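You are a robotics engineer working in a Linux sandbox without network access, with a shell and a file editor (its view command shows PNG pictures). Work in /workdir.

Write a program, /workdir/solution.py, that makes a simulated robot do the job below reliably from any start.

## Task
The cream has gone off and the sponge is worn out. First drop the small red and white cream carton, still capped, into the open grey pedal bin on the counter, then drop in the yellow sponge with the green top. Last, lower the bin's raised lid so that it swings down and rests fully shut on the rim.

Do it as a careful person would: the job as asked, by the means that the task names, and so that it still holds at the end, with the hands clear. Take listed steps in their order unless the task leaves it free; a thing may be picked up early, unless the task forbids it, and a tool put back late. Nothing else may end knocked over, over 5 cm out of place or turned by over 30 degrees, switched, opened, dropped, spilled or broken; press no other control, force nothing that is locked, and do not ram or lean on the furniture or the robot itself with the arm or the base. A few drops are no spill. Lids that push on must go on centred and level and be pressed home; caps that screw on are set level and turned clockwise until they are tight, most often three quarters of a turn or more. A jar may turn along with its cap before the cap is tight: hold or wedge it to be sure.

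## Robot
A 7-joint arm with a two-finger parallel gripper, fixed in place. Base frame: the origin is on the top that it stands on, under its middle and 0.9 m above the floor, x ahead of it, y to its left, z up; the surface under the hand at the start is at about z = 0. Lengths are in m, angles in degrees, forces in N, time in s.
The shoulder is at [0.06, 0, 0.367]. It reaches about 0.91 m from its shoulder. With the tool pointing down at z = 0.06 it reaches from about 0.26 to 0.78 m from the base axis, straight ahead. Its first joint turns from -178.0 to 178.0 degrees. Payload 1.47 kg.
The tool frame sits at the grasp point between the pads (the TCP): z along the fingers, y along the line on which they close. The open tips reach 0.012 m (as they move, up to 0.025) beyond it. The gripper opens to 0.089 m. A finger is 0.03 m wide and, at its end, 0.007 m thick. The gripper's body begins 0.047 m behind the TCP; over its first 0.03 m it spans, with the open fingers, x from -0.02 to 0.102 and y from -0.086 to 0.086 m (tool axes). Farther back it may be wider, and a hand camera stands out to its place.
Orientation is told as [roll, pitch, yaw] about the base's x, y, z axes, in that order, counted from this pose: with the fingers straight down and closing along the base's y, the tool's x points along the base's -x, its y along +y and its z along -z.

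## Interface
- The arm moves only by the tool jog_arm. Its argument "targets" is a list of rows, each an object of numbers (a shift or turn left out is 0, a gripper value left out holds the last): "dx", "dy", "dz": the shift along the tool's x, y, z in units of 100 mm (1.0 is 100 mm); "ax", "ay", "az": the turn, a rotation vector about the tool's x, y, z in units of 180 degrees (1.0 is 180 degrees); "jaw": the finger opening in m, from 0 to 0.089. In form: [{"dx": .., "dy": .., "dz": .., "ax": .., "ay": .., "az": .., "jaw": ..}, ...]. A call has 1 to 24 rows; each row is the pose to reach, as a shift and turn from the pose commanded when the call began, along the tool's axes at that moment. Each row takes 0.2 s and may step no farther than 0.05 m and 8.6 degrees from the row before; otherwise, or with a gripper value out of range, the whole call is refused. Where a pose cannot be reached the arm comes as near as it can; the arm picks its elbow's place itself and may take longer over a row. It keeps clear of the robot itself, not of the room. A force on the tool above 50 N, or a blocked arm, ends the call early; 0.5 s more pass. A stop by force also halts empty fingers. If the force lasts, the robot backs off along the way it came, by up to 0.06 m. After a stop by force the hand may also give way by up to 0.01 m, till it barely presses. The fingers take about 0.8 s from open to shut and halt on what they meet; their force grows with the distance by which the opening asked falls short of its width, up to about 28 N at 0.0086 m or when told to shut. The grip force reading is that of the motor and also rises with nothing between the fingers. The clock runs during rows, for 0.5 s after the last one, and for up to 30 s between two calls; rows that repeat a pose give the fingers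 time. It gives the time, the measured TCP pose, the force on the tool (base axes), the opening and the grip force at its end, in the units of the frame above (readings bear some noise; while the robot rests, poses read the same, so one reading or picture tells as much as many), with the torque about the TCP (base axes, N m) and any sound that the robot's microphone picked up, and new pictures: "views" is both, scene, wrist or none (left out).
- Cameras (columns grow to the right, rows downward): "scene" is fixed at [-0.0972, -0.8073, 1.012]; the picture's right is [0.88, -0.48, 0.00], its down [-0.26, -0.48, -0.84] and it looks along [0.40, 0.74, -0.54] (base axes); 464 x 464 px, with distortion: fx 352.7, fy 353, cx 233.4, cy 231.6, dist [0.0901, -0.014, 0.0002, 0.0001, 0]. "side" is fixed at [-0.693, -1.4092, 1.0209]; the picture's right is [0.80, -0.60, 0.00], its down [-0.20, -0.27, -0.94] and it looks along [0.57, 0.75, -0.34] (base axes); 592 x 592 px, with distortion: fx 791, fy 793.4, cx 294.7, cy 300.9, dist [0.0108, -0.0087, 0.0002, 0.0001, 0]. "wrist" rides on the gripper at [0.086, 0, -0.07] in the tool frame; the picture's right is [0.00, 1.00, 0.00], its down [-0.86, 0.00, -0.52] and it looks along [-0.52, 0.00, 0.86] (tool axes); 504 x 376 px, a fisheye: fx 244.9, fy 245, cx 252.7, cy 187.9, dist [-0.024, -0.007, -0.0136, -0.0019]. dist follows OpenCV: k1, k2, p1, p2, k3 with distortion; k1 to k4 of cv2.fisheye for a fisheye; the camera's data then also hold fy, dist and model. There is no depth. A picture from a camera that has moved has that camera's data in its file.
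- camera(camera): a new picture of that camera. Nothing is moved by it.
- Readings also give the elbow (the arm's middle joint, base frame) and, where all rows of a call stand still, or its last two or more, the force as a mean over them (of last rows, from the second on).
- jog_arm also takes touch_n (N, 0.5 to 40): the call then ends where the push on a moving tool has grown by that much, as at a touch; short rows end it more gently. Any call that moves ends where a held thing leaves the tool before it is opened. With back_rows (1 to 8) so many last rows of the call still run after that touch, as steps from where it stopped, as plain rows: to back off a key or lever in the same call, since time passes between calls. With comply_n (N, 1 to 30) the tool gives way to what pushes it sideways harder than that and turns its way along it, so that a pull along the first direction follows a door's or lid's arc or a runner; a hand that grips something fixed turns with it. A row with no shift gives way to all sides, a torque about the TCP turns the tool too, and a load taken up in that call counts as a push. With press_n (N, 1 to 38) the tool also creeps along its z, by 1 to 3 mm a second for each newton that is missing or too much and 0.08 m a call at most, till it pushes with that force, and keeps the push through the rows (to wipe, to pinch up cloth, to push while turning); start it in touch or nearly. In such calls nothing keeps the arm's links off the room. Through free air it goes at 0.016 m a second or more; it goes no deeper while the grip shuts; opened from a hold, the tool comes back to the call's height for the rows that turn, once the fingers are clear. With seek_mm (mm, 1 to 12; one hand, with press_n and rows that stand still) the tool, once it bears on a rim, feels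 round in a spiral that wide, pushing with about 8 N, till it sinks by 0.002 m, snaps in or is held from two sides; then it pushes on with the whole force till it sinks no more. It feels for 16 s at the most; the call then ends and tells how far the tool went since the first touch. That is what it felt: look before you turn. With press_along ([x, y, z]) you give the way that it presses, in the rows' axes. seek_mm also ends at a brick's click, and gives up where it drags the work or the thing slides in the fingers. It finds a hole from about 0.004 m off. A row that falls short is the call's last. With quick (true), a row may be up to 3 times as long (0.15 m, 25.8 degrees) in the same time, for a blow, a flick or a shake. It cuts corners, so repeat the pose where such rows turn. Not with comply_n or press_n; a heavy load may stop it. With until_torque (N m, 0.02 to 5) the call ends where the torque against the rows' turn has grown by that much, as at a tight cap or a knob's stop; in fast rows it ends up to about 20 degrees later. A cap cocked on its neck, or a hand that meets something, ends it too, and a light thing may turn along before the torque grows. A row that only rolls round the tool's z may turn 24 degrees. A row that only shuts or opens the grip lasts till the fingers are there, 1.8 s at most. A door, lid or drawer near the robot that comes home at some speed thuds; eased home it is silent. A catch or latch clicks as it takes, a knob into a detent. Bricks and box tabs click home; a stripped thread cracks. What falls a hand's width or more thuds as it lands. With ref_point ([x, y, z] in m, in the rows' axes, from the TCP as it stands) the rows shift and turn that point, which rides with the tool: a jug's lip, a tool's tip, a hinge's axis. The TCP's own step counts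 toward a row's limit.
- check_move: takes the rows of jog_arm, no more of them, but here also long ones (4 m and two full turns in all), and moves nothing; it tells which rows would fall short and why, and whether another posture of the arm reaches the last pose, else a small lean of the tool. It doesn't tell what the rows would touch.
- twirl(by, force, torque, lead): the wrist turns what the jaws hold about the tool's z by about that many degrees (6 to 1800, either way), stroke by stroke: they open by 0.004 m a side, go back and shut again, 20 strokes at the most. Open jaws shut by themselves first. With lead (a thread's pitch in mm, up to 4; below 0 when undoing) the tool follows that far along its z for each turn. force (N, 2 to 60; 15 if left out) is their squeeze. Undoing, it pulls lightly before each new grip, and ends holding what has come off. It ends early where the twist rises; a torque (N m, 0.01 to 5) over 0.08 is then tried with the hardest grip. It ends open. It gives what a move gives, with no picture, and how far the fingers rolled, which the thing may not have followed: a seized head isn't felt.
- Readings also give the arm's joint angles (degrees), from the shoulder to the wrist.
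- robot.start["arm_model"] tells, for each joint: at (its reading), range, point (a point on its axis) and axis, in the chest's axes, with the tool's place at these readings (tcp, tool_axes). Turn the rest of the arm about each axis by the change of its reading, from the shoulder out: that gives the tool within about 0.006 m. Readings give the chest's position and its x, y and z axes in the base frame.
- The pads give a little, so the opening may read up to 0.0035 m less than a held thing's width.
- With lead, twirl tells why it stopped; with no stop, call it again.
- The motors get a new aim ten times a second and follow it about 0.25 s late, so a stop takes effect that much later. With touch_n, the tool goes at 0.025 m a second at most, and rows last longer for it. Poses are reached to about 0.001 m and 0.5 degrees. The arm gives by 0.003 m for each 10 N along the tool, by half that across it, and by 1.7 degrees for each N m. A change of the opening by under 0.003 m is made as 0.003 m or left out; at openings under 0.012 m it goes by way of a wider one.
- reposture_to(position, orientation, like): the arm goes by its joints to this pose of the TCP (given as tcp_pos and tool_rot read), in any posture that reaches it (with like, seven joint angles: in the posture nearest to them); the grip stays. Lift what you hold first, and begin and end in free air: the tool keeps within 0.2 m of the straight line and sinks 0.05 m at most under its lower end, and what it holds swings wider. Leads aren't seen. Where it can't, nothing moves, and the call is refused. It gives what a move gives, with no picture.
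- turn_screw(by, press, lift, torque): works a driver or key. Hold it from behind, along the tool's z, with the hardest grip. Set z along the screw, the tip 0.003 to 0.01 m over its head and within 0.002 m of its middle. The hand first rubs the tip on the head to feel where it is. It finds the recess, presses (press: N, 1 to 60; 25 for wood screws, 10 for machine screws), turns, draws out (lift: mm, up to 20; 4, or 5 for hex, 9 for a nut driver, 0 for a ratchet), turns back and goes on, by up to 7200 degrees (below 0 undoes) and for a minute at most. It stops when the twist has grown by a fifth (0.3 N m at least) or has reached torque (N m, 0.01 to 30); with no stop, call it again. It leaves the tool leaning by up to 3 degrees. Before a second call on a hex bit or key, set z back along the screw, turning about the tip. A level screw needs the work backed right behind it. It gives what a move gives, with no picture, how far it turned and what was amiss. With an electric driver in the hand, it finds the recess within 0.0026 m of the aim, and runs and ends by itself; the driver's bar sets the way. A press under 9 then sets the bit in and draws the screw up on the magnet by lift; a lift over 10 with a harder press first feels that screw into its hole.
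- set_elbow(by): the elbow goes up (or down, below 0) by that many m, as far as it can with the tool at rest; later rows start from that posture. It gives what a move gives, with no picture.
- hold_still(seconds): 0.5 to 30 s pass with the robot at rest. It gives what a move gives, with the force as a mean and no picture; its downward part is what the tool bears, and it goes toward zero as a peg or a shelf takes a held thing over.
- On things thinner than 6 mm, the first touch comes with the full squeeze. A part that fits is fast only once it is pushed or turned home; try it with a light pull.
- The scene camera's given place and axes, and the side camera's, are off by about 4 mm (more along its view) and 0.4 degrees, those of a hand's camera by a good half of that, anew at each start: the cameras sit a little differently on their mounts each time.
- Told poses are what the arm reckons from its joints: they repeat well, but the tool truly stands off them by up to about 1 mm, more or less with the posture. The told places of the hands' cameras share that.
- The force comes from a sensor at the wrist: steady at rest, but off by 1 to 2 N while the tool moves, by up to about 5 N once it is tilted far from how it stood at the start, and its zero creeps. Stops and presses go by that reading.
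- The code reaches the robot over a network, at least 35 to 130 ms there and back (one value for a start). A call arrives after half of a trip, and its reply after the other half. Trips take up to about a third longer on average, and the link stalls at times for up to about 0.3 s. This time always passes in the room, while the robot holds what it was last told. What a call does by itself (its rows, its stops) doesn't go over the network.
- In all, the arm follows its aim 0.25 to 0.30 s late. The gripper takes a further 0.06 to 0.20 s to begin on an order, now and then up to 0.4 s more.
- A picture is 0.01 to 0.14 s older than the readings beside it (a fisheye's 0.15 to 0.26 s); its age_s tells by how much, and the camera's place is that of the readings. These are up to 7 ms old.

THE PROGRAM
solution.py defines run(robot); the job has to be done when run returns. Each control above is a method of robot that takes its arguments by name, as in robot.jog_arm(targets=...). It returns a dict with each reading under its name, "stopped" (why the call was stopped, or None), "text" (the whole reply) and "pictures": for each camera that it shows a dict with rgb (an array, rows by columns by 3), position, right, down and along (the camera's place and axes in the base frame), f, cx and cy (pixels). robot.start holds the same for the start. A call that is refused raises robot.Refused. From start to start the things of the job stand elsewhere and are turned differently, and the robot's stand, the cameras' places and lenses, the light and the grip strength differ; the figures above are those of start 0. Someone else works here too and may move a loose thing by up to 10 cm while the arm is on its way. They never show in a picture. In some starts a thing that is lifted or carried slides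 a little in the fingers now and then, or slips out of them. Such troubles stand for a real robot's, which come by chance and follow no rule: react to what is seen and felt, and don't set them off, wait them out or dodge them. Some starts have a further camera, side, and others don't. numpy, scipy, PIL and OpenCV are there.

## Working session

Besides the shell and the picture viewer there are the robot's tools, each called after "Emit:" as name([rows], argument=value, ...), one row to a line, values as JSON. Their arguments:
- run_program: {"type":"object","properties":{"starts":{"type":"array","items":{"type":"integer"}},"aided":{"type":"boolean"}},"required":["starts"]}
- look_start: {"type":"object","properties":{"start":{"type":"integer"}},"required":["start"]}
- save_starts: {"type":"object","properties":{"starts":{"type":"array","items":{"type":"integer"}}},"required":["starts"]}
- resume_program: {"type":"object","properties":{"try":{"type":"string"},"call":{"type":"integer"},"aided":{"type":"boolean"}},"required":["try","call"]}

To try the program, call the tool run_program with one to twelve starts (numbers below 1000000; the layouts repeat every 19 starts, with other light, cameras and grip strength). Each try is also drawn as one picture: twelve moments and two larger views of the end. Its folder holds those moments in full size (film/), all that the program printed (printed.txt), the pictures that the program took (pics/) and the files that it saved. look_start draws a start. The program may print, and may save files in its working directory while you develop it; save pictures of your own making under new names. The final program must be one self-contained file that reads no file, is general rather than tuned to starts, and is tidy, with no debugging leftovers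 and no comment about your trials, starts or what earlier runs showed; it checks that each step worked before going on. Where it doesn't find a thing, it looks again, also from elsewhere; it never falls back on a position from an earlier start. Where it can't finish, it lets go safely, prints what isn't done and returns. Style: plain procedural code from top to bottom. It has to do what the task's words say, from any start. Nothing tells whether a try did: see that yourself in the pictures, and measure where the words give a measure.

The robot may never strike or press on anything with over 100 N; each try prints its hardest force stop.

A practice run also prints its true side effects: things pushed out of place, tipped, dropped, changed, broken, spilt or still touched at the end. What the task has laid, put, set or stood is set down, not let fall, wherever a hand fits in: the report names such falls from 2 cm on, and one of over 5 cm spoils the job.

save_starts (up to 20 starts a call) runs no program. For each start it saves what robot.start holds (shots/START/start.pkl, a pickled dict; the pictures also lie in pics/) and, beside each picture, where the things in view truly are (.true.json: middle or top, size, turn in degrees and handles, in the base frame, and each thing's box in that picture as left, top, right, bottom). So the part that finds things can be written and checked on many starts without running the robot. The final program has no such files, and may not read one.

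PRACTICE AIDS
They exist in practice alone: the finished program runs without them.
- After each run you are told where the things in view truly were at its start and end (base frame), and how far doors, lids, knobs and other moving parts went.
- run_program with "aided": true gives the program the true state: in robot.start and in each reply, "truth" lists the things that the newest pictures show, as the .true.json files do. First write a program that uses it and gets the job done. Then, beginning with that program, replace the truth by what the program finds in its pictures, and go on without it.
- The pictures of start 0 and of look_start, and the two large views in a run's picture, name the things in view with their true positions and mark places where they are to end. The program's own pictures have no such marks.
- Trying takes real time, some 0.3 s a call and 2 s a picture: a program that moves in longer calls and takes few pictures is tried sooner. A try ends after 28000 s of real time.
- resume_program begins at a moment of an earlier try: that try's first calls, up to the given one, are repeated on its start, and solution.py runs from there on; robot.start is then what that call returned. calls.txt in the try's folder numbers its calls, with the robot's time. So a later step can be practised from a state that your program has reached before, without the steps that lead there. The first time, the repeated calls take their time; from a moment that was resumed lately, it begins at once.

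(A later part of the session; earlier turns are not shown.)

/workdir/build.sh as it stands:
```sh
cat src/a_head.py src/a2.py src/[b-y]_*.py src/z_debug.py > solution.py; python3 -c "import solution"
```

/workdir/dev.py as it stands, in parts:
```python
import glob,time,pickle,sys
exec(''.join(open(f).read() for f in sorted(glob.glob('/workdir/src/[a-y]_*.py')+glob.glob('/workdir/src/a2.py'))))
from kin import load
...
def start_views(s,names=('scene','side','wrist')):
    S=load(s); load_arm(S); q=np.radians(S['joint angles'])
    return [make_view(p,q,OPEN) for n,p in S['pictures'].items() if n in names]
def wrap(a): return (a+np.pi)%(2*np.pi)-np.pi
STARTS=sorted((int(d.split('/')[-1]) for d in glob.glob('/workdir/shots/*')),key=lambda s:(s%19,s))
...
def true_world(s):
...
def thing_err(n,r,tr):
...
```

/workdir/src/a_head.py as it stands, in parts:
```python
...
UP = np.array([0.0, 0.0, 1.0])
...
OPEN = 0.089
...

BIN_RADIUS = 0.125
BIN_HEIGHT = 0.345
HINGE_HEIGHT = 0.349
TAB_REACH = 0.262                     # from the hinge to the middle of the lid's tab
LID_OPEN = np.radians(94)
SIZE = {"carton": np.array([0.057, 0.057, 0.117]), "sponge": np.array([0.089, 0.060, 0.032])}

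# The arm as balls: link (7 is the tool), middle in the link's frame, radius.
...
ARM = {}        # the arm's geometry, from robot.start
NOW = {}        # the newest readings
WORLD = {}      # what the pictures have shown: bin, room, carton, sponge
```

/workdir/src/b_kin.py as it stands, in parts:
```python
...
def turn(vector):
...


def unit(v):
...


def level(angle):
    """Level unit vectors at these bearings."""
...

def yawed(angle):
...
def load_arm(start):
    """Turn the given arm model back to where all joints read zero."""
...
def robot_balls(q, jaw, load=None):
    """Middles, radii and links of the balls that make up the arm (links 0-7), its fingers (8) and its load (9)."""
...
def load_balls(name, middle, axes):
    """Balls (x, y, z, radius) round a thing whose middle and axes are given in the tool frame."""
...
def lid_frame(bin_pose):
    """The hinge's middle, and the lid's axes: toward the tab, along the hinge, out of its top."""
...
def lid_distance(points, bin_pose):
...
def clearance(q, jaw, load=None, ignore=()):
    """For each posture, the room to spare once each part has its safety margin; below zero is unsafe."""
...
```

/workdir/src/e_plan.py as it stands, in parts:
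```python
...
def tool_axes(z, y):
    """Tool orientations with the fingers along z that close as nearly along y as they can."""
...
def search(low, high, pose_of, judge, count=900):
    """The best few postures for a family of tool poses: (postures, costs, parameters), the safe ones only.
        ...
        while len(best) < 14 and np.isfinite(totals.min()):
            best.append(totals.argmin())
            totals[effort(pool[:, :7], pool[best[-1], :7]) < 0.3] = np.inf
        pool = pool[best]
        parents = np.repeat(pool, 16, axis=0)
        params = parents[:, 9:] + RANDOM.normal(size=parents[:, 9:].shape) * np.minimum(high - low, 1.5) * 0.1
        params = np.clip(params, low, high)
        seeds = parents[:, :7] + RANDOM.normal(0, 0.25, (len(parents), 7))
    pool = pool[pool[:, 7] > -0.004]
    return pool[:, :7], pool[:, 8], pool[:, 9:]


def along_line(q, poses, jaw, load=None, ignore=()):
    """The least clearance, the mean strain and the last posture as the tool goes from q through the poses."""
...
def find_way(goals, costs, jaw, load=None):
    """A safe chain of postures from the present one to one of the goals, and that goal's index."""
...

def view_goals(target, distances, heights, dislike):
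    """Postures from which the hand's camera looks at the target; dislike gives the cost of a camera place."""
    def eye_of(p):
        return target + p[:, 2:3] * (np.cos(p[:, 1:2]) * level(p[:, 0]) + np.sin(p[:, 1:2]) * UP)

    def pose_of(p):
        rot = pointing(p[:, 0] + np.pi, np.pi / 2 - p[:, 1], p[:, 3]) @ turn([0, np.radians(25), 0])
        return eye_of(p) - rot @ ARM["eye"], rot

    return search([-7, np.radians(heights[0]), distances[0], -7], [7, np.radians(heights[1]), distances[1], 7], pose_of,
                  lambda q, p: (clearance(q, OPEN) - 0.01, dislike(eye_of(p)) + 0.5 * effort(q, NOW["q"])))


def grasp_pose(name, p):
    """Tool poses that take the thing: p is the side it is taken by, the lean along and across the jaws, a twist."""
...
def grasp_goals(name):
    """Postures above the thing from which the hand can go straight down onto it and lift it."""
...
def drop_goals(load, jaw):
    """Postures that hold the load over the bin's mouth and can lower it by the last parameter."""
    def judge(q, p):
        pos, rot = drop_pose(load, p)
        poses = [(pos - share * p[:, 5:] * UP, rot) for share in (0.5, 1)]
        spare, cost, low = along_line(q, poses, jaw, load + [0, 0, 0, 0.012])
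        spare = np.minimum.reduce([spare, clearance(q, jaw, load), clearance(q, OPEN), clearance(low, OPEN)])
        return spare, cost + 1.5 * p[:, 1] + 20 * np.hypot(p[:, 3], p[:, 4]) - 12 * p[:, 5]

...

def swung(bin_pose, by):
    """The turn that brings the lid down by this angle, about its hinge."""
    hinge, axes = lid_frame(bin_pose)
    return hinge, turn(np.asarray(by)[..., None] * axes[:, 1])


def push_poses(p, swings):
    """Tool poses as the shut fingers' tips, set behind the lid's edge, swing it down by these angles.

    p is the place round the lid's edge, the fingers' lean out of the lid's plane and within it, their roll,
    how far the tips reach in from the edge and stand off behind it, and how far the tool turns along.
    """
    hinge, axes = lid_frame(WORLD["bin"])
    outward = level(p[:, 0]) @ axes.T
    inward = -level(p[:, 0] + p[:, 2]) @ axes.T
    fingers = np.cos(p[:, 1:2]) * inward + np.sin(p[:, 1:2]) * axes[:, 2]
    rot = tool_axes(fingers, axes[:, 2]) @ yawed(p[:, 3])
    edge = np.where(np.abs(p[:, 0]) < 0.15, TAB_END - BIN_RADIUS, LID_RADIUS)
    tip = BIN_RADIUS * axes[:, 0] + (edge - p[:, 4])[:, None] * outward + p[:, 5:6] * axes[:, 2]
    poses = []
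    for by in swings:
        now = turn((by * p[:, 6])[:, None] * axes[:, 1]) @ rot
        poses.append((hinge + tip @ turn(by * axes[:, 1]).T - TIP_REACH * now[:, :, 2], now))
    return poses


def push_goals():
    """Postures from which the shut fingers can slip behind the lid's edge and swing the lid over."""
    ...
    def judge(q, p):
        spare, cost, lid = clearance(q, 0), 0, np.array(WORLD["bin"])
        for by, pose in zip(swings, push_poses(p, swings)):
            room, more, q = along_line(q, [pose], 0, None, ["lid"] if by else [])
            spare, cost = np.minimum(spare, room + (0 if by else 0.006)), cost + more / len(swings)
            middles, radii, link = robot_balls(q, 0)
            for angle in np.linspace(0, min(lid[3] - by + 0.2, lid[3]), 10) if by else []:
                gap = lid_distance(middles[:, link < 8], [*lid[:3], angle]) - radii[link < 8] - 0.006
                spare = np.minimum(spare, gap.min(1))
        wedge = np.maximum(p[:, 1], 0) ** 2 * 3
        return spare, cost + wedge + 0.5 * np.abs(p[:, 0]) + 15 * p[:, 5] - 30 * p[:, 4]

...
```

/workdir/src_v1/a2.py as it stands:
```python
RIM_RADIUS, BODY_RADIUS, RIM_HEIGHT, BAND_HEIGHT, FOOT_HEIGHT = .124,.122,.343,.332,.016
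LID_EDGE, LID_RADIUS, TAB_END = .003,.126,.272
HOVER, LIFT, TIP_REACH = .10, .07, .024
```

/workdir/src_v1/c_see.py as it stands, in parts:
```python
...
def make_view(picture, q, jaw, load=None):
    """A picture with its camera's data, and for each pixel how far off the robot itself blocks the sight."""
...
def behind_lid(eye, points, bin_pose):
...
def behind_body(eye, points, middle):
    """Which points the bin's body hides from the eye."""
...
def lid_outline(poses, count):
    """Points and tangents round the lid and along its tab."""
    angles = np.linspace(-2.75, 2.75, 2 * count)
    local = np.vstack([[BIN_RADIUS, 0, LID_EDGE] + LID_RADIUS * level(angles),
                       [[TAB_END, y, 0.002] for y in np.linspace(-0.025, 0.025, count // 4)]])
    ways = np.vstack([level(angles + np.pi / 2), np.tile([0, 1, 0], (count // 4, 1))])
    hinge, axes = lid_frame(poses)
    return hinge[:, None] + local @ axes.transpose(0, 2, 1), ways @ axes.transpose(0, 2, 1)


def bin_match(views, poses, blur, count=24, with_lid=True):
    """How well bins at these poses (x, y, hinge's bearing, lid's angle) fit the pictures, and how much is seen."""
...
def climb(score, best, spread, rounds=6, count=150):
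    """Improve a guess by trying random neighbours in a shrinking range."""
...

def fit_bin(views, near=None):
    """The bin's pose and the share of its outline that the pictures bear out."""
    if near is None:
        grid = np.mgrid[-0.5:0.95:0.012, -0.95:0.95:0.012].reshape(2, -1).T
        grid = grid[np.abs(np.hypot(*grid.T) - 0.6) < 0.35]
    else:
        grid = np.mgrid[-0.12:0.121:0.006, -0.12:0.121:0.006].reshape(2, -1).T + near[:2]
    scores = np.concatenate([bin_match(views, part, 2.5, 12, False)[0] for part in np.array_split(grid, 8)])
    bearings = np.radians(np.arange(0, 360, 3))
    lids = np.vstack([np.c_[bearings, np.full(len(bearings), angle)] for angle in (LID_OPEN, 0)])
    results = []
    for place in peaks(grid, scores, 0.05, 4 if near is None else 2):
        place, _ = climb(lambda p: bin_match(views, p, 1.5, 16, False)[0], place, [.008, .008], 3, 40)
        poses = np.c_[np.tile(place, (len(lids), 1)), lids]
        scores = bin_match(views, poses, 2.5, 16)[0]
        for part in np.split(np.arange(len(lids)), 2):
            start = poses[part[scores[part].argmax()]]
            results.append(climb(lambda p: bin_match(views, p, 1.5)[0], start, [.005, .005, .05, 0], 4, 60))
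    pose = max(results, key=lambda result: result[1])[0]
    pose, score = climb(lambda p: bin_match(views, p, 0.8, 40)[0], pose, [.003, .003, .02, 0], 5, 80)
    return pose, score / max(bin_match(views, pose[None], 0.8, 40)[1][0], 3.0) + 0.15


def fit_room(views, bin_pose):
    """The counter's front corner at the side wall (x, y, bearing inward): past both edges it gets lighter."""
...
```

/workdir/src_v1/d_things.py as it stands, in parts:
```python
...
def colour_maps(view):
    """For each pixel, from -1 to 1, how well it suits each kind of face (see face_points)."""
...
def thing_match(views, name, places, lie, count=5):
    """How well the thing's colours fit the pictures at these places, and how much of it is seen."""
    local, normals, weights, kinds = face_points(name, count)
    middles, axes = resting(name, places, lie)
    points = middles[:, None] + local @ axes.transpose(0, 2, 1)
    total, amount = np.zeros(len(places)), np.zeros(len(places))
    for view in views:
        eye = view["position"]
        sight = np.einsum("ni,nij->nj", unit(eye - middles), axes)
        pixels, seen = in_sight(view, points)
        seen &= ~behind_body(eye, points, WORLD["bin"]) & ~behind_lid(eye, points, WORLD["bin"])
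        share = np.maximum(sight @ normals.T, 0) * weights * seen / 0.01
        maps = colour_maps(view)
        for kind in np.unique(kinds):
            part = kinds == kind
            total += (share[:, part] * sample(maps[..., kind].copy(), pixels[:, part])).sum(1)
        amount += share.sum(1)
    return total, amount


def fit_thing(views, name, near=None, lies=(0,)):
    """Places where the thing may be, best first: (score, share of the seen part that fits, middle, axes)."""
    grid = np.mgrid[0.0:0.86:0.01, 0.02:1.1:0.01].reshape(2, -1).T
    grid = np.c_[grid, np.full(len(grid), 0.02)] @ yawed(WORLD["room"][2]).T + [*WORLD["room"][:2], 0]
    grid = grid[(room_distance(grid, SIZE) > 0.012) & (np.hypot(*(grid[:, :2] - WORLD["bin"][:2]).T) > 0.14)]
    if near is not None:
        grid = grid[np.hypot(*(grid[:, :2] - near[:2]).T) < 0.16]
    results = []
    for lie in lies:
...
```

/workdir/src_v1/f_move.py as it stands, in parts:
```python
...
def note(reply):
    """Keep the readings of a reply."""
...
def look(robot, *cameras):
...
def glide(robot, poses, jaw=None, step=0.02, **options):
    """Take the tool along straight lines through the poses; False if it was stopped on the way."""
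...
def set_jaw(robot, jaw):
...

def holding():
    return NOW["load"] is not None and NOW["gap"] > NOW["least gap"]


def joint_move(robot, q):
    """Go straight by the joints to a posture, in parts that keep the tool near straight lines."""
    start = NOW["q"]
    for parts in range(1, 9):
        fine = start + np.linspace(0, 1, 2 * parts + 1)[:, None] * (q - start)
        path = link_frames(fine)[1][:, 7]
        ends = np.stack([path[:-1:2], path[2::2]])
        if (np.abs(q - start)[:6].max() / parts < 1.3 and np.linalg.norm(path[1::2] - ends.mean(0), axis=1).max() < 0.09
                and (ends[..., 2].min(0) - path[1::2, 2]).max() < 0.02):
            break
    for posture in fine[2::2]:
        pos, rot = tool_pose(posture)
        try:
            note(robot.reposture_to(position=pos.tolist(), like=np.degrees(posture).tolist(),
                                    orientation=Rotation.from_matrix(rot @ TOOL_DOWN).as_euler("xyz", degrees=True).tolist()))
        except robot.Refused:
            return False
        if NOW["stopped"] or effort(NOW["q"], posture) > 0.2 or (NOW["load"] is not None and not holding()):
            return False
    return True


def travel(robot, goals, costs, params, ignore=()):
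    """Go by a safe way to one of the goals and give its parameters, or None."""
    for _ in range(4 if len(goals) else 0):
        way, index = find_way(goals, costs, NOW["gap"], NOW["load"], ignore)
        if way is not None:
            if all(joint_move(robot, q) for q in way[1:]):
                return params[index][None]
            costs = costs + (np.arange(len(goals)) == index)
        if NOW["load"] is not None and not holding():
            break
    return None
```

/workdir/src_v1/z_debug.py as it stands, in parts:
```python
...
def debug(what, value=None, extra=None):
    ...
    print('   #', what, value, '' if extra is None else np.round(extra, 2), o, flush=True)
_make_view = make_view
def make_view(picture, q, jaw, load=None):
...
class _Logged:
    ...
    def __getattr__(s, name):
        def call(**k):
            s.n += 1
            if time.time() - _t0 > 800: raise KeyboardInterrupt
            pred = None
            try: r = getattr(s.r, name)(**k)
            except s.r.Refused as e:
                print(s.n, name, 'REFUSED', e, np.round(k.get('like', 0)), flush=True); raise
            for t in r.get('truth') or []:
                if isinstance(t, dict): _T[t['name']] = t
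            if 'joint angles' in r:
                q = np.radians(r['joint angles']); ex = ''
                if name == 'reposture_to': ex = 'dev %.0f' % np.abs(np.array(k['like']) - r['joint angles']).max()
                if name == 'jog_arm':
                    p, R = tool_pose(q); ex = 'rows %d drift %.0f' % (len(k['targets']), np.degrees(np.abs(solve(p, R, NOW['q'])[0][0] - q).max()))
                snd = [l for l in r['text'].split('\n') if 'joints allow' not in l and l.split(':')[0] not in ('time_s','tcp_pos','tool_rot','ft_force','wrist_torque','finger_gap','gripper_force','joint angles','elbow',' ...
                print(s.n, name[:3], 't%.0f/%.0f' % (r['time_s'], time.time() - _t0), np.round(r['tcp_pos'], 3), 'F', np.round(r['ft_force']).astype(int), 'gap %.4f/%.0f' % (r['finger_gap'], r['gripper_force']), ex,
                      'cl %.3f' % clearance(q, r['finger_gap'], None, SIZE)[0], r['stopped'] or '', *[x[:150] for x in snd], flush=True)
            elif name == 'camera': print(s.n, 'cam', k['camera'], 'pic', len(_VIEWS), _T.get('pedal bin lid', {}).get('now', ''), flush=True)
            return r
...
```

```bash
cd /workdir; python3 - <<'E'
import os
def sub(p,a,b,n=1):
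    s=open(p).read(); assert a in s,(p,a); open(p,'w').write(s.replace(a,b) if n==0 else s.replace(a,b,n))
os.remove('src/a2.py')
sub('src/a_head.py','''BIN_RADIUS = 0.125
BIN_HEIGHT = 0.345
HINGE_HEIGHT = 0.349
TAB_REACH = 0.262                     # from the hinge to the middle of the lid's tab
LID_OPEN = np.radians(94)
SIZE = {"carton": np.array([0.057, 0.057, 0.117]), "sponge": np.array([0.089, 0.060, 0.032])}
''','''TIP_REACH = 0.024                     # from the TCP to the shut fingers' tips
HOVER = 0.10                          # how far short of a grasp the hand stops to look
LIFT = 0.07

BIN_RADIUS, RIM_RADIUS, BODY_RADIUS = 0.125, 0.124, 0.122
BIN_HEIGHT, RIM_HEIGHT, BAND_HEIGHT, FOOT_HEIGHT, HINGE_HEIGHT = 0.345, 0.343, 0.332, 0.016, 0.349
TAB_END = 0.271                       # from the hinge to the end of the lid's tab
LID_OPEN = np.radians(94)
LID_ANGLES = np.radians([94, 0, 85, 76])        # where the lid can come to rest

SIZE = {"carton": np.array([0.057, 0.057, 0.117]), "sponge": np.array([0.089, 0.060, 0.032])}
LIES = {"carton": (0, 1), "sponge": (0, 1, 2)}                  # quarter turns by which a thing may lie tipped
GRIP = {"carton": (0.0, 0.045), "sponge": (0.025, 0.027)}       # opening asked, and the least that reads with it held
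''')
sub('build.sh','src/a2.py ','')
sub('dev.py',"+glob.glob('/workdir/src/a2.py')","")
p='src/c_see.py'
sub(p,'''    local = np.vstack([[BIN_RADIUS, 0, LID_EDGE] + LID_RADIUS * level(angles),
                       [[TAB_END, y, 0.002] for y in np.linspace(-0.025, 0.025, count // 4)]])
    ways = np.vstack([level(angles + np.pi / 2), np.tile([0, 1, 0], (count // 4, 1))])
''','''    sides = [(side, back) for side in (-1, 1) for back in np.linspace(0.006, 0.019, count // 8)]
    local = np.vstack([[BIN_RADIUS, 0, 0.003] + BIN_RADIUS * level(angles),
                       [[TAB_END, y, 0.002] for y in np.linspace(-0.025, 0.025, count // 4)],
                       [[TAB_END - back, side * (0.034 + 0.16 * back), 0.002] for side, back in sides]])
    ways = np.vstack([level(angles + np.pi / 2), np.tile([0, 1, 0], (count // 4, 1)),
                      [[-1, 0.16 * side, 0] for side, _ in sides]])
''')
sub(p,'''def fit_bin(views, near=None):''','''def bin_share(views, pose):
    """The share of the bin's outline at this pose that the pictures bear out."""
    score, amount = bin_match(views, pose[None], 0.8, 40)
    return score[0] / max(amount[0], 3.0) + 0.15


def fit_bin(views, near=None, angles=LID_ANGLES[:2]):''')
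sub(p,'for angle in (LID_OPEN, 0)])','for angle in angles])')
sub(p,'np.split(np.arange(len(lids)), 2)','np.split(np.arange(len(lids)), len(angles))')
sub(p,'''    pose, score = climb(lambda p: bin_match(views, p, 0.8, 40)[0], pose, [.003, .003, .02, 0], 5, 80)
    return pose, score / max(bin_match(views, pose[None], 0.8, 40)[1][0], 3.0) + 0.15
''','''    pose = climb(lambda p: bin_match(views, p, 0.8, 40)[0], pose, [.003, .003, .02, 0], 5, 80)[0]
    return pose, bin_share(views, pose)
''')
p='src/d_things.py'
sub(p,'''        sight = np.einsum("ni,nij->nj", unit(eye - middles), axes)
''','''        sight = np.einsum("ni,nij->nj", eye - middles, axes)[:, None] - local
''')
sub(p,'''        share = np.maximum(sight @ normals.T, 0) * weights * seen / 0.01
        maps = colour_maps(view)
''','''        area = np.maximum((sight * normals).sum(2), 0) * weights * seen * view["f"] ** 2 / (sight ** 2).sum(2) ** 1.5
        share = area / np.sqrt(area.sum(1, keepdims=True) + 20) / 25
        maps = colour_maps(view)
''')
sub(p,'''def fit_thing(views, name, near=None, lies=(0,)):''','''def fit_thing(views, name, near, lies):''')
p='src/e_plan.py'
sub(p,'''    pool = pool[pool[:, 7] > -0.004]
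''','''    pool = pool[pool[:, 7] > (-0.004 if (pool[:, 7] > -0.004).any() else -0.012)]
''')
sub(p,'''def view_goals(target, distances, heights, dislike):''','''def view_goals(target, distances, heights, dislike):''')
sub(p,'''lambda q, p: (clearance(q, OPEN) - 0.01, dislike''','''lambda q, p: (clearance(q, OPEN, NOW["load"]) - 0.02, dislike''')
sub(p,'''        return spare, cost + 1.5 * p[:, 1] + 20''','''        slope = np.maximum(np.abs(rot[:, 2, 1]) - 0.3, 0)       # the load must not stay lying on the lower finger
        return spare, cost + 5 * slope + 1.5 * p[:, 1] + 20''')
s=open(p).read(); a=s.index('def swung'); b=s.index('def push_poses')
s=s[:a]+'''def tab_poses(p, angles):
    """Tool poses that pinch the lid's tab by its side edges with the lid at these angles.

    p is the way round that the tool faces, and its lean about the hinge with the lid shut and with it open.
    """
    poses = []
    for angle in angles:
        hinge, axes = lid_frame([*WORLD["bin"][:3], angle])
        lean = p[:, 1] + (p[:, 2] - p[:, 1]) * angle / LID_OPEN
        rot = turn(-lean[:, None] * axes[:, 1]) @ tool_axes(np.tile(-UP, (len(p), 1)), np.sign(p[:, :1]) * axes[:, 1])
        poses.append((hinge + axes @ [TAB_END - 0.004, 0, 0.002] - 0.003 * rot[:, :, 2], rot))
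    return poses


def tab_goals():
    """Postures over the shut lid's tab from which the hand can pinch it and raise the lid."""
    angles = np.linspace(0, LID_OPEN, 6)

    def pose_of(p):
        pos, rot = tab_poses(p, [0])[0]
        return pos - 0.06 * rot[:, :, 2], rot

    def judge(q, p):
        spare, cost = clearance(q, OPEN), 0
        for angle, pose in zip(angles, tab_poses(p, angles)):
            room, more, q = along_line(q, [pose], OPEN, None, ["lid"])
            spare, cost = np.minimum.reduce([spare, room + 0.008, hand_to_lid(q, OPEN, angle)]), cost + more / len(angles)
        return spare, cost + np.abs(p[:, 1]) - 0.7 * p[:, 2]

    return search([-1, -0.6, -0.2], [1, 0.3, 1.2], pose_of, judge)


'''+s[b:]
s=s.replace('''def tab_poses(''','''def hand_to_lid(q, jaw, angle):
    """The room between the lid at this angle and the arm, its fingers left out."""
    middles, radii, link = robot_balls(q, jaw)
    return (lid_distance(middles[:, link < 8], [*WORLD["bin"][:3], angle]) - radii[link < 8]).min(1) - 0.006


def tab_poses(''')
s=s.replace('''            middles, radii, link = robot_balls(q, 0)
            for angle in np.linspace(0, min(lid[3] - by + 0.2, lid[3]), 10) if by else []:
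                gap = lid_distance(middles[:, link < 8], [*lid[:3], angle]) - radii[link < 8] - 0.006
                spare = np.minimum(spare, gap.min(1))
''','''            for angle in np.linspace(0, raised - by + 0.2, 10) if by else []:
                spare = np.minimum(spare, hand_to_lid(q, 0, angle))
''').replace('spare, cost, lid = clearance(q, 0), 0, np.array(WORLD["bin"])','spare, cost, raised = clearance(q, 0), 0, WORLD["bin"][3]').replace('TAB_END - BIN_RADIUS, LID_RADIUS)','TAB_END - BIN_RADIUS, BIN_RADIUS)')
open(p,'w').write(s)
p='src/f_move.py'
s=open(p).read(); a=s.index('def travel')
s=s[:a]+'''def travel(robot, goals, costs, params):
    """Go by a safe way to one of the goals and give its parameters, or None."""
    for _ in range(4 if len(goals) else 0):
        way, index = find_way(goals, costs, NOW["gap"], NOW["load"])
        if way is None:
            break
        if all(joint_move(robot, q) for q in way[1:]):
            return params[index][None]
        if NOW["stopped"] or slipped():
            break
        costs = costs + (np.arange(len(goals)) == index)
    return None
'''
s=s.replace('''def holding():
    return NOW["load"] is not None and NOW["gap"] > NOW["least gap"]
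''','''def let_go(robot):
    set_jaw(robot, OPEN)
    NOW["load"] = None


def slipped():
    return NOW["load"] is not None and NOW["gap"] < NOW["least gap"]
''').replace('''(NOW["load"] is not None and not holding())''','slipped()')
open(p,'w').write(s)
E
cat > src/g_job.py <<'E'
# ---------------------------------------------------------------- finding things

def look_from(robot, target, distances, heights, dislike):
    travel(robot, *view_goals(np.array(target), distances, heights, dislike))
    return look(robot, "wrist")


def look_at_bin(robot, others=()):
    """Fit the bin and its lid anew from close by, trying other sides if need be; gives the views, or None."""
    pose, tried = WORLD["bin"], []
    middle = np.array([*pose[:2], 0.37])

    def dislike(eye):
        behind = unit((eye - middle) * [1, 1, 0]) @ level(pose[2])
        again = sum(np.maximum(0.25 - np.linalg.norm(eye - place, axis=1), 0) for place in tried)
        return 1.5 * np.maximum(behind, 0) + 4 * np.abs(np.linalg.norm(eye - middle, axis=1) - 0.42) + 10 * again

    for attempt in range(4):
        views = look_from(robot, middle, (0.33, 0.6), (30, 75), dislike)
        tried.append(views[0]["position"])
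        views += look(robot, *NOW["fixed cameras"]) if attempt else others
        found, share = fit_bin(views, None if attempt else pose, LID_ANGLES if WORLD.get("lid touched") else LID_ANGLES[:2])
        debug("bin", found, [share, bin_share(views[:1], found)])
        if share > BIN_SEEN:
            WORLD.update({"bin": found, "lid seen": True})
            return views
    return None


def bin_has_moved(robot):
    """Whether new pictures show the bin or its lid elsewhere than they were last seen."""
    views, before = look(robot, "wrist", "scene"), WORLD["bin"]
    found, share = fit_bin(views, before)
    debug("bin", found, [share, bin_share(views, before)])
    tabs = [hinge + TAB_END * axes[:, 0] for hinge, axes in (lid_frame(before), lid_frame(found))]
    apart = np.linalg.norm(found[:2] - before[:2]) > 0.018 or np.linalg.norm(tabs[1] - tabs[0]) > 0.05
    if apart and share > max(BIN_SEEN, bin_share(views, before) + 0.15):
        WORLD["bin"] = found
        return True
    return False


def locate(views, name, least, near=None, lies=None):
    """Note where the thing is if the pictures show it; its axes are kept as like the former ones as its shape allows."""
    results = fit_thing(views, name, near, lies or LIES[name])
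    debug(name, results[:2], least)
    results = [result for result in results if result[0] > 0.15 and result[1] > least]
    if not results:
        return False
    middle, axes = results[0][2:]
    if name in WORLD:
        step = np.pi / 2 if name == "carton" and abs(axes[2, 2]) > 0.5 else np.pi
        options = yawed(np.arange(0, 6, step)) @ axes
        axes = options[(options * WORLD[name][1]).sum((1, 2)).argmax()]
    WORLD[name] = (middle, axes)
    return True


def survey(robot):
    """Find the bin and the counter's corner, and the two things as far as they are in view."""
    views = [make_view(picture, NOW["q"], NOW["gap"]) for picture in robot.start["pictures"].values()]
    pose, share = fit_bin(views)
    for bearing in np.radians([0, -50, 50, -100, 100]):
        debug("bin", pose, share)
        if share > BIN_SEEN:
            break
        perch = 0.25 * level(bearing) + 0.8 * UP
        views = look(robot, *NOW["fixed cameras"]) + look_from(
            robot, 0.55 * level(bearing) + 0.25 * UP, (0.55, 0.7), (50, 75), lambda eye: 10 * np.linalg.norm(eye - perch, axis=1))
        pose, share = fit_bin(views)
    if share <= BIN_SEEN:
        return False
    WORLD.update({"bin": pose, "lid seen": pose[3] > 0})
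    note_counter(views)
    views = look_at_bin(robot, views)
    if views:
        note_counter(views)
    return bool(views)


def note_counter(views):
    WORLD["room"] = fit_room(views, WORLD["bin"])[0]
    debug("room", WORLD["room"])
    for name in SIZE:
        locate(views, name, 0.2, lies=[0])


def find(robot, name, last):
    """Look for the thing, from here and then from over the counter, beginning where it was last."""
    if locate(look(robot, "wrist", *NOW["fixed cameras"]), name, 0.55):
        return True
    x, y, bearing = WORLD["room"]
    spots = np.array([[inward, along, 0] for inward in (0.15, 0.5) for along in (0.12, 0.45, 0.8)]) @ yawed(bearing).T + [x, y, 0]
    spots = spots[np.linalg.norm(spots - last * [1, 1, 0], axis=1).argsort()]
    for spot in [last * [1, 1, 0], *spots]:
        def dislike(eye):
            hidden = behind_body(spot + 0.02 * UP, eye, WORLD["bin"]) | behind_lid(spot, eye, WORLD["bin"])
            return 2.0 * hidden + 3 * np.linalg.norm((eye - spot)[:, :2], axis=1)

        if locate(look_from(robot, spot, (0.42, 0.75), (45, 88), dislike), name, 0.55):
            return True
    return False


# ---------------------------------------------------------------- the job

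def pick(robot, name):
    """One try at taking the thing up; True if it is lifted. A thing that isn't where it was is forgotten."""
    params = travel(robot, *grasp_goals(name))
    if params is None:
        return False
    if not locate(look(robot, "wrist"), name, 0.5, WORLD[name][0]):
        WORLD["last"] = WORLD.pop(name)[0]
        return False
    pos, rot = (part[0] for part in grasp_pose(name, params))
    above, close = pos - HOVER * rot[:, 2], pos - 0.07 * rot[:, 2]
    spare = along_line(NOW["q"], [(place, rot) for place in (close, pos, pos + LIFT * UP)], OPEN, None, [name, "counter"])[0]
    shift, twist = np.linalg.norm(above - NOW["pos"]), Rotation.from_matrix(rot @ NOW["rot"].T).magnitude()
    if shift > 0.04 or twist > 0.4 or (spare[0] < 0 and (shift > 0.006 or twist > 0.1)):
        return False
    middle, axes = WORLD[name]
    down = glide(robot, [(close, rot)]) and glide(robot, [(pos, rot)], touch_n=8)
    if down and locate(look(robot, "wrist"), name, 0.25, middle) and np.linalg.norm(WORLD[name][0] - middle) < 0.016:
        set_jaw(robot, GRIP[name][0])
        if NOW["gap"] > GRIP[name][1]:
            NOW.update({"load": load_balls(name, (middle - pos) @ rot * [1, 0, 1], rot.T @ axes), "least gap": GRIP[name][1]})
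            del WORLD[name]
            glide(robot, [(pos + LIFT * UP, rot)], step=0.015)
            WORLD["taken from"] = NOW["q"], pos[2]
            return True
        let_go(robot)
    glide(robot, [(above, rot)])
    return False


def drop(robot, name):
    """Carry the load into the bin's mouth and let it fall; True once the fingers have come back empty."""
    for _ in range(4):
        if slipped() or WORLD["bin"][3] == 0:
            break
        params = travel(robot, *drop_goals(NOW["load"], NOW["gap"]))
        if slipped() or bin_has_moved(robot) or params is None:
            continue
        pos, rot = NOW["pos"], NOW["rot"]
        if glide(robot, [(pos - params[0, 5] * UP, rot)], touch_n=10) or slipped():
            set_jaw(robot, OPEN)
            glide(robot, [(pos, rot)], step=0.03)
            debug_look(robot)
            set_jaw(robot, GRIP[name][0])
            if NOW["gap"] < NOW["least gap"]:
                NOW["load"] = None
                return True
        glide(robot, [(pos, rot)])
    return False


def set_down(robot):
    """Put the load back where it was taken from, or on what lies below if there is no way back."""
    posture, height = WORLD["taken from"]
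    travel(robot, posture[None], np.zeros(1), np.zeros(1))
    pos, rot = NOW["pos"], NOW["rot"]
    if not slipped():
        glide(robot, [(pos * [1, 1, 0] + height * UP, rot)], touch_n=5)
    let_go(robot)
    glide(robot, [(NOW["pos"] - 0.06 * rot[:, 2], rot)])


def throw_away(robot, name):
    """Get the thing into the bin, taking it up again whenever it has been moved or has slipped."""
    fell_in = False
    for _ in range(12):
        if WORLD["bin"][3] == 0:
            raise_lid(robot)
            look_at_bin(robot)
            continue
        if name not in WORLD and not find(robot, name, WORLD.get("last", np.array([*WORLD["bin"][:2], 0]))):
            return fell_in
        if NOW["gap"] < OPEN - 0.005:
            set_jaw(robot, OPEN)
        if not pick(robot, name):
            continue
        if drop(robot, name):
            return True
        if slipped():
            fell_in = np.linalg.norm(NOW["pos"][:2] - WORLD["bin"][:2]) < 0.2 and NOW["pos"][2] > BIN_HEIGHT
            let_go(robot)
        else:
            set_down(robot)
        WORLD["last"] = NOW["pos"]
    return False


def raise_lid(robot):
    """One try at raising a lid that has fallen shut, by its tab."""
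    set_jaw(robot, OPEN)
    params = travel(robot, *tab_goals())
    if params is None:
        return
    before = WORLD["bin"]
    found, share = fit_bin(look(robot, "wrist"), before, [0])
    debug("bin", found, share)
    if share > BIN_SEEN:
        WORLD["bin"] = found
    poses = [(pos[0], rot[0]) for pos, rot in tab_poses(params, np.linspace(0, LID_OPEN - 0.02, 13))]
    pos, rot = poses[0]
    if np.linalg.norm(pos - 0.06 * rot[:, 2] - NOW["pos"]) > 0.02:
        return
    if glide(robot, [(pos - 0.04 * rot[:, 2], rot)]) and glide(robot, poses[:1], touch_n=5):
        debug_look(robot)
        set_jaw(robot, 0.06)
        if NOW["gap"] > 0.064 and glide(robot, poses[1:], step=0.012):
            WORLD["bin"] = np.array([*WORLD["bin"][:3], LID_OPEN])
        set_jaw(robot, OPEN)
    WORLD["lid touched"] = True
    glide(robot, [(NOW["pos"] - 0.08 * NOW["rot"][:, 2], NOW["rot"])])


def push_lid(robot):
    """One try at swinging the lid past its balance with the fingertips; the hand then goes back the way it came."""
    set_jaw(robot, 0)
    params = travel(robot, *push_goals())
    if bin_has_moved(robot) or params is None:
        return
    start = NOW["pos"], NOW["rot"]
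    poses = [(pos[0], rot[0]) for pos, rot in push_poses(params, np.radians(np.arange(0, 43, 7)))]
    if glide(robot, poses[:1], touch_n=5) and glide(robot, poses[1:], step=0.01):
        glide(robot, poses[::-2], step=0.03)
    glide(robot, [start], step=0.03)
    WORLD["lid touched"] = True


def shut_lid(robot):
    for attempt in range(6):
        if look_at_bin(robot, look(robot, "scene")) and WORLD["bin"][3] == 0:
            return True
        if attempt < 5 and WORLD["bin"][3] > 0:
            push_lid(robot)
    return False


def run(robot):
    load_arm(robot.start)
    note(robot.start)
    WORLD.clear()
    NOW.update({"load": None, "fixed cameras": [camera for camera in robot.start["pictures"] if camera != "wrist"]})
    ARM["eye"] = (np.array(robot.start["pictures"]["wrist"]["position"]) - NOW["pos"]) @ NOW["rot"]
    left = ["drop the carton into the bin", "drop the sponge into the bin", "shut the lid"]
    if survey(robot) and throw_away(robot, "carton"):
        left.pop(0)
        if throw_away(robot, "sponge"):
            left.pop(0)
            if shut_lid(robot):
                left.pop(0)
    print("Not done: " + ", ".join(left) if left else "The carton and the sponge are in the bin and its lid is shut.")
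E
python3 - <<'E'
p='/workdir/src/a_head.py'; s=open(p).read()
s=s.replace('''
SIZE = {''','''BIN_SEEN = 0.38                       # the share of its outline that has to show

SIZE = {''',1); open(p,'w').write(s)
p='/workdir/src/z_debug.py'; s=open(p).read()
s=s.replace("_make_view = make_view","def debug_look(robot): look(robot, 'wrist')\n_make_view = make_view")
s=s.replace("if name == 'reposture_to': ex","if name == 'reposture_to': ex").replace("'joints allow' not in l and","'joints allow' not in l and").replace("clearance(q, r['finger_gap'], None, SIZE)","clearance(q, r['finger_gap'], None, [*SIZE, 'counter'])")
s=s.replace("and 'mean' not in l","and 'joints allow' not in l and 'mean' not in l")
open(p,'w').write(s)
E
sh build.sh; grep -n "snd = " src/z_debug.py
cat > t3.py <<'E'
from dev import *
for s in STARTS[int(sys.argv[1])::2]:
    V=start_views(s); true_world(s); W=dict(WORLD); o=[]
    if s%2: V=[v for v in V if v['rgb'].shape[0]!=592]
    p,sh=fit_bin(V); o.append('bin %s %.0f %.0f sh %.2f'%(((p-W['bin'])[:2]*1000).round(),np.degrees(wrap(p[2]-W['bin'][2])),np.degrees(p[3]),sh))
    for n in SIZE:
        r=fit_thing(V,n,None,[0])
        if n in W and r: o.append(n+thing_err(n,r[0],W[n])+(' 2nd %.2f %.2f'%r[1][:2] if len(r)>1 else ''))
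        r=fit_thing(V,n,None,LIES[n][1:]); 
        if r: o.append('lie %.2f %.2f'%r[0][:2])
    print(s,len(V),' | '.join(o),flush=True)
E
export OMP_NUM_THREADS=1 OPENBLAS_NUM_THREADS=1; (timeout 500 python3 t3.py 0 > o0.txt 2>&1 & timeout 500 python3 t3.py 1 > o1.txt 2>&1; wait); cat o0.txt o1.txt
```

```text
39:                snd = [l for l in r['text'].split('\n') if 'joints allow' not in l and l.split(':')[0] not in ('time_s','tcp_pos','tool_rot','ft_force','wrist_torque','finger_gap','gripper_force','joint angles','elbow','chest position','chest axes') and 'joints allow' not in l and 'mean' not in l and 'truth' not in l]
0 3 bin [1. 5.] 3 94 sh 0.63 | carton[1. 2. 0.]   -4 sc 2.31 sh 0.53 2nd 2.09 0.49 | lie 1.42 0.43 | sponge[-1.  4.  0.]    0 sc 4.02 sh 0.92 2nd 4.02 0.92 | lie 1.95 0.51
1 2 bin [-11.   2.] 1 94 sh 0.75 | carton[-12.  -3.   0.]   -3 sc 2.05 sh 0.66 2nd 2.05 0.66 | lie 1.49 0.63 | sponge[-14.   0.   0.]  -11 sc 1.19 sh 0.76 2nd 1.19 0.76 | lie 0.85 0.65
2 3 bin [ 2. -2.] -1 94 sh 0.63 | carton[-2. -1.  0.]    1 sc 3.78 sh 0.76 2nd 3.63 0.73 | lie 1.98 0.49 | sponge[-2.  1.  0.]    0 sc 4.28 sh 0.97 2nd 4.28 0.97 | lie 2.61 0.85
3 2 bin [-5. -8.] 1 94 sh 0.67 | carton[-2. -3.  0.]   -3 sc 2.16 sh 0.70 2nd 2.15 0.70 | lie 1.35 0.56 | sponge[-12.  -4.   0.]    1 sc 1.37 sh 0.99 2nd 1.34 0.97 | lie 0.94 0.94
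4 3 bin [6. 0.] 1 94 sh 0.59 | carton[2. 5. 0.]   -2 sc 1.58 sh 0.45 2nd 1.58 0.45 | lie 0.71 0.25 | sponge[3. 2. 0.]   -2 sc 3.45 sh 0.99 2nd 3.45 0.99 | lie 2.24 0.85
42 3 bin [5. 2.] 0 94 sh 0.69 | carton[ 5. -1.  0.]   12 sc 1.59 sh 0.47 2nd 1.47 0.45 | lie 0.97 0.35 | sponge[4. 3. 0.]   -1 sc 3.02 sh 0.91 2nd 3.02 0.91 | lie 2.17 0.85
24 3 bin [3. 5.] -0 94 sh 0.67 | carton[1. 3. 0.]    5 sc 2.76 sh 0.79 2nd 2.75 0.79 | lie 0.83 0.26 | sponge[-3. -0.  0.]   -1 sc 3.11 sh 0.91 2nd 2.55 0.73 | lie 1.91 0.73
25 2 bin [ -5. -11.] 1 94 sh 0.62 | carton[-0. -8.  0.]    2 sc 2.08 sh 0.81 2nd 2.07 0.81 | lie 1.12 0.58 | sponge[-3. -3.  0.]   -8 sc 1.30 sh 0.84 2nd 1.27 0.82 | lie 1.00 0.75
26 3 bin [-1. -7.] -1 94 sh 0.56 | carton[-5. -1.  0.]   16 sc 1.02 sh 0.28 2nd 0.75 0.22 | lie 0.74 0.25 | sponge[-6.  2.  0.]    0 sc 3.59 sh 0.82 2nd 3.09 0.72 | lie 1.64 0.43
27 2 bin [-9.  5.] -1 94 sh 0.67 | carton[-0.  2.  0.]    7 sc 1.32 sh 0.47 2nd 1.27 0.46 | lie 0.42 0.18 | sponge[-2.  3.  0.]    1 sc 2.53 sh 0.93 2nd 2.32 0.85 | lie 1.55 0.80
28 3 bin [-2.  2.] -0 0 sh 0.55 | carton[0. 0. 0.]    0 sc 3.19 sh 0.67 2nd 2.80 0.59 | lie 1.04 0.27 | sponge[-2. -1.  0.]    1 sc 3.59 sh 0.91 2nd 3.59 0.91 | lie 2.40 0.77
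10 3 bin [2. 1.] 0 94 sh 0.60 | carton[ 4. -1.  0.]    2 sc 2.85 sh 0.68 2nd 2.85 0.68 | lie 1.80 0.54 | sponge[5. 2. 0.]    3 sc 2.76 sh 0.74 2nd 1.99 0.55 | lie 1.43 0.45
11 2 bin [-6.  1.] -1 94 sh 0.70 | carton[-4.  5.  0.]   -3 sc 1.79 sh 0.81 2nd 1.78 0.80 | lie 1.02 0.56 | sponge[-4.  0.  0.]   -1 sc 2.34 sh 0.98 2nd 2.34 0.98 | lie 1.47 0.84
12 3 bin [-3. -4.] -2 94 sh 0.61 | carton[-0. -5.  0.]   -1 sc 3.92 sh 0.77 2nd 3.83 0.75 | lie 1.74 0.41 | sponge[1. 2. 0.]    0 sc 3.92 sh 0.96 2nd 3.18 0.79 | lie 2.21 0.70
13 2 bin [-3.  6.] 1 94 sh 0.75 | carton[-5.  2.  0.]   -0 sc 2.26 sh 0.69 2nd 2.19 0.66 | lie 0.62 0.23 | sponge[-7.  8.  0.]    2 sc 1.52 sh 0.98 2nd 1.51 0.97 | lie 1.21 1.00
14 3 bin [-2. -5.] 1 94 sh 0.48 | carton[-2. -6.  0.]   -6 sc 2.25 sh 0.53 2nd 2.20 0.52 | lie 1.22 0.35 | sponge[-0.  3.  0.]    0 sc 4.06 sh 0.96 2nd 4.03 0.96 | lie 2.72 0.78
15 2 bin [ -3. -10.] 0 94 sh 0.72 | carton[-4. -8.  0.]    3 sc 2.13 sh 0.72 2nd 2.00 0.68 | lie 0.48 0.19 | sponge[-11.  -8.   0.]    1 sc 1.24 sh 0.97 2nd 1.07 0.84 | lie 0.95 0.99
16 3 bin [-4. -8.] 0 94 sh 0.75 | carton[-4. -9.  0.]   -5 sc 4.29 sh 0.88 2nd 4.26 0.87 | lie 2.20 0.56 | sponge[-4. -3.  0.]    2 sc 3.28 sh 0.95 2nd 2.97 0.85 | lie 1.66 0.65
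17 2 bin [-0. -1.] 1 94 sh 0.90 | carton[-5.  4.  0.]  -11 sc 1.04 sh 0.71 2nd 1.04 0.69 | lie 1.26 0.95 | sponge[-2.  0.  0.]   -1 sc 2.69 sh 0.98 2nd 2.68 0.98 | lie 1.64 0.94
18 3 bin [1. 5.] 2 94 sh 0.58 | carton[-6. -7.  0.]  -11 sc 3.18 sh 0.69 2nd 3.17 0.69 | lie 1.90 0.50 | sponge[-1.  2.  0.]   -1 sc 3.56 sh 0.92 2nd 3.51 0.90 | lie 1.98 0.61
19 2 bin [ 7. -9.] 1 94 sh 0.55 | carton[1. 4. 0.]   -0 sc 1.84 sh 0.66 2nd 1.76 0.63 | lie 0.57 0.25 | sponge[-2.  2.  0.]   -6 sc 1.82 sh 0.77 2nd 1.81 0.77 | lie 1.40 0.78
20 3 bin [-3.  3.] -1 94 sh 0.57 | carton[-2. -0.  0.]   -2 sc 2.22 sh 0.47 2nd 2.21 0.47 | lie 1.24 0.32 | sponge[0. 2. 0.]    0 sc 2.39 sh 0.76 2nd 2.28 0.73 | lie 1.18 0.47
21 2 bin [-4. -3.] -2 94 sh 0.59 | carton[-1.  4.  0.]   -0 sc 1.87 sh 0.70 2nd 1.87 0.70 | lie 0.86 0.41 | sponge[ 2. -0.  0.]   -1 sc 2.58 sh 0.92 2nd 1.95 0.70 | lie 1.60 0.89
22 3 bin [-5. -6.] -0 94 sh 0.67 | carton[-5. -5.  0.]   -4 sc 3.15 sh 0.64 2nd 0.01 0.00 | lie 2.01 0.50 | sponge[-1. -7.  0.]   -1 sc 2.06 sh 0.67 2nd 1.63 0.55 | lie 1.50 0.68
23 2 bin [-3.  9.] -0 94 sh 0.70 | carton[-2.  3.  0.]   -1 sc 0.64 sh 0.45 | lie -0.06 -0.05 | sponge[-2.  5.  0.]   -0 sc 1.43 sh 0.99 2nd 1.43 0.99 | lie 0.98 0.97
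5 2 bin [-3. -5.] -0 94 sh 0.70 | carton[-7. -8.  0.]    0 sc 1.47 sh 0.82 2nd 1.47 0.82 | lie 0.68 0.45 | sponge[-7. -4.  0.]    0 sc 2.67 sh 0.96 2nd 1.29 0.47 | lie 1.69 0.90
6 3 bin [ -5. -10.] 1 94 sh 0.77 | carton[-3. -4.  0.]   -1 sc 3.55 sh 0.79 2nd 3.54 0.79 | lie 2.30 0.67 | sponge[ 0. -2.  0.]   -1 sc 1.33 sh 0.61 2nd 0.83 0.58 | lie 1.07 0.64
7 2 bin [-5.  4.] 0 94 sh 0.78 | carton[-20.  -1.   0.]   -5 sc 0.72 sh 0.42 2nd 0.48 0.22 | lie 1.38 0.86 | sponge[-4.  3.  0.]    0 sc 2.74 sh 0.97 2nd 2.74 0.97 | lie 1.84 0.89
8 3 bin [-2.  3.] 1 94 sh 0.57 | carton[2. 2. 0.]   -1 sc 3.02 sh 0.59 2nd 3.01 0.59 | lie 0.89 0.21 | sponge[2. 4. 0.]    0 sc 4.12 sh 0.93 2nd 4.12 0.93 | lie 2.56 0.78
9 2 bin [-5. -7.] 1 0 sh 0.63 | carton[-1. -5.  0.]   -2 sc 2.09 sh 0.72 2nd 2.08 0.72 | lie 0.77 0.31 | sponge[-4. -7.  0.]   -1 sc 2.45 sh 0.95 2nd 1.23 0.48 | lie 1.73 0.87
47 2 bin [ 2. -2.] 0 0 sh 0.60 | carton[ 1. -1.  0.]    2 sc 1.82 sh 0.60 2nd 1.82 0.60 | lie 0.39 0.16 | sponge[ 3. -0.  0.]    0 sc 2.45 sh 0.96 2nd 2.45 0.95 | lie 1.69 0.93
29 2 bin [4. 4.] 0 94 sh 0.70 | carton[2. 1. 0.]    5 sc 1.91 sh 0.72 2nd 1.90 0.72 | lie 0.76 0.34 | sponge[9. 6. 0.]    4 sc 2.12 sh 0.95 2nd 1.49 0.68 | lie 1.55 0.89
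30 3 bin [11.  7.] -1 94 sh 0.50 | carton[2. 2. 0.]   12 sc 2.60 sh 0.60 2nd 2.59 0.60 | lie 1.43 0.41 | sponge[3. 1. 0.]    0 sc 3.86 sh 0.87 2nd 2.78 0.62 | lie 2.36 0.69
31 2 bin [-2.  0.] -1 94 sh 0.67 | carton[ 2. -4.  0.]    0 sc 2.54 sh 0.88 2nd 2.54 0.88 | lie 1.05 0.45 | sponge[ 0. -3.  0.]   -1 sc 2.31 sh 0.97 2nd 2.31 0.97 | lie 1.44 0.94
32 3 bin [-2. -1.] 1 94 sh 0.59 | carton[-4.  2.  0.]    2 sc 3.64 sh 0.68 2nd 3.63 0.67 | lie 1.17 0.26 | sponge[-7.  2.  0.]   -0 sc 3.52 sh 0.96 2nd 3.51 0.96 | lie 1.86 0.75
33 2 bin [-4.  3.] 1 94 sh 0.60 | carton[-1.  1.  0.]    2 sc 2.03 sh 0.74 2nd 2.03 0.74 | lie 1.04 0.47 | sponge[-0.  2.  0.]    0 sc 2.60 sh 0.97 2nd 2.60 0.97 | lie 1.86 0.89
34 3 bin [4. 4.] 0 94 sh 0.62 | carton[-0. -4.  0.]   -0 sc 3.33 sh 0.70 2nd 3.32 0.70 | lie 1.58 0.40 | sponge[4. 2. 0.]   -0 sc 2.53 sh 0.91 2nd 1.74 0.63 | lie 1.62 0.79
35 2 bin [-2.  3.] 2 94 sh 0.67 | carton[-3. -3.  0.]   -1 sc 2.29 sh 0.80 2nd 2.29 0.79 | lie 0.91 0.39 | sponge[-1.  0.  0.]   -1 sc 1.98 sh 0.95 2nd 1.18 0.55 | lie 1.28 0.84
36 3 bin [-5. -0.] 1 94 sh 0.72 | carton[-12.  -4.   0.]   12 sc 1.12 sh 0.38 2nd 0.44 0.14 | lie 2.29 0.93 | sponge[-5. -2.  0.]   -1 sc 4.29 sh 0.96 2nd 4.29 0.96 | lie 2.44 0.73
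37 2 bin [10.  5.] 1 94 sh 0.74 | carton[-1. -5.  0.]   -3 sc 1.55 sh 0.51 2nd 0.13 0.04 | lie 0.56 0.22 | sponge[6. 3. 0.]   -2 sc 2.19 sh 0.86 2nd 1.81 0.68 | lie 1.50 0.80
```

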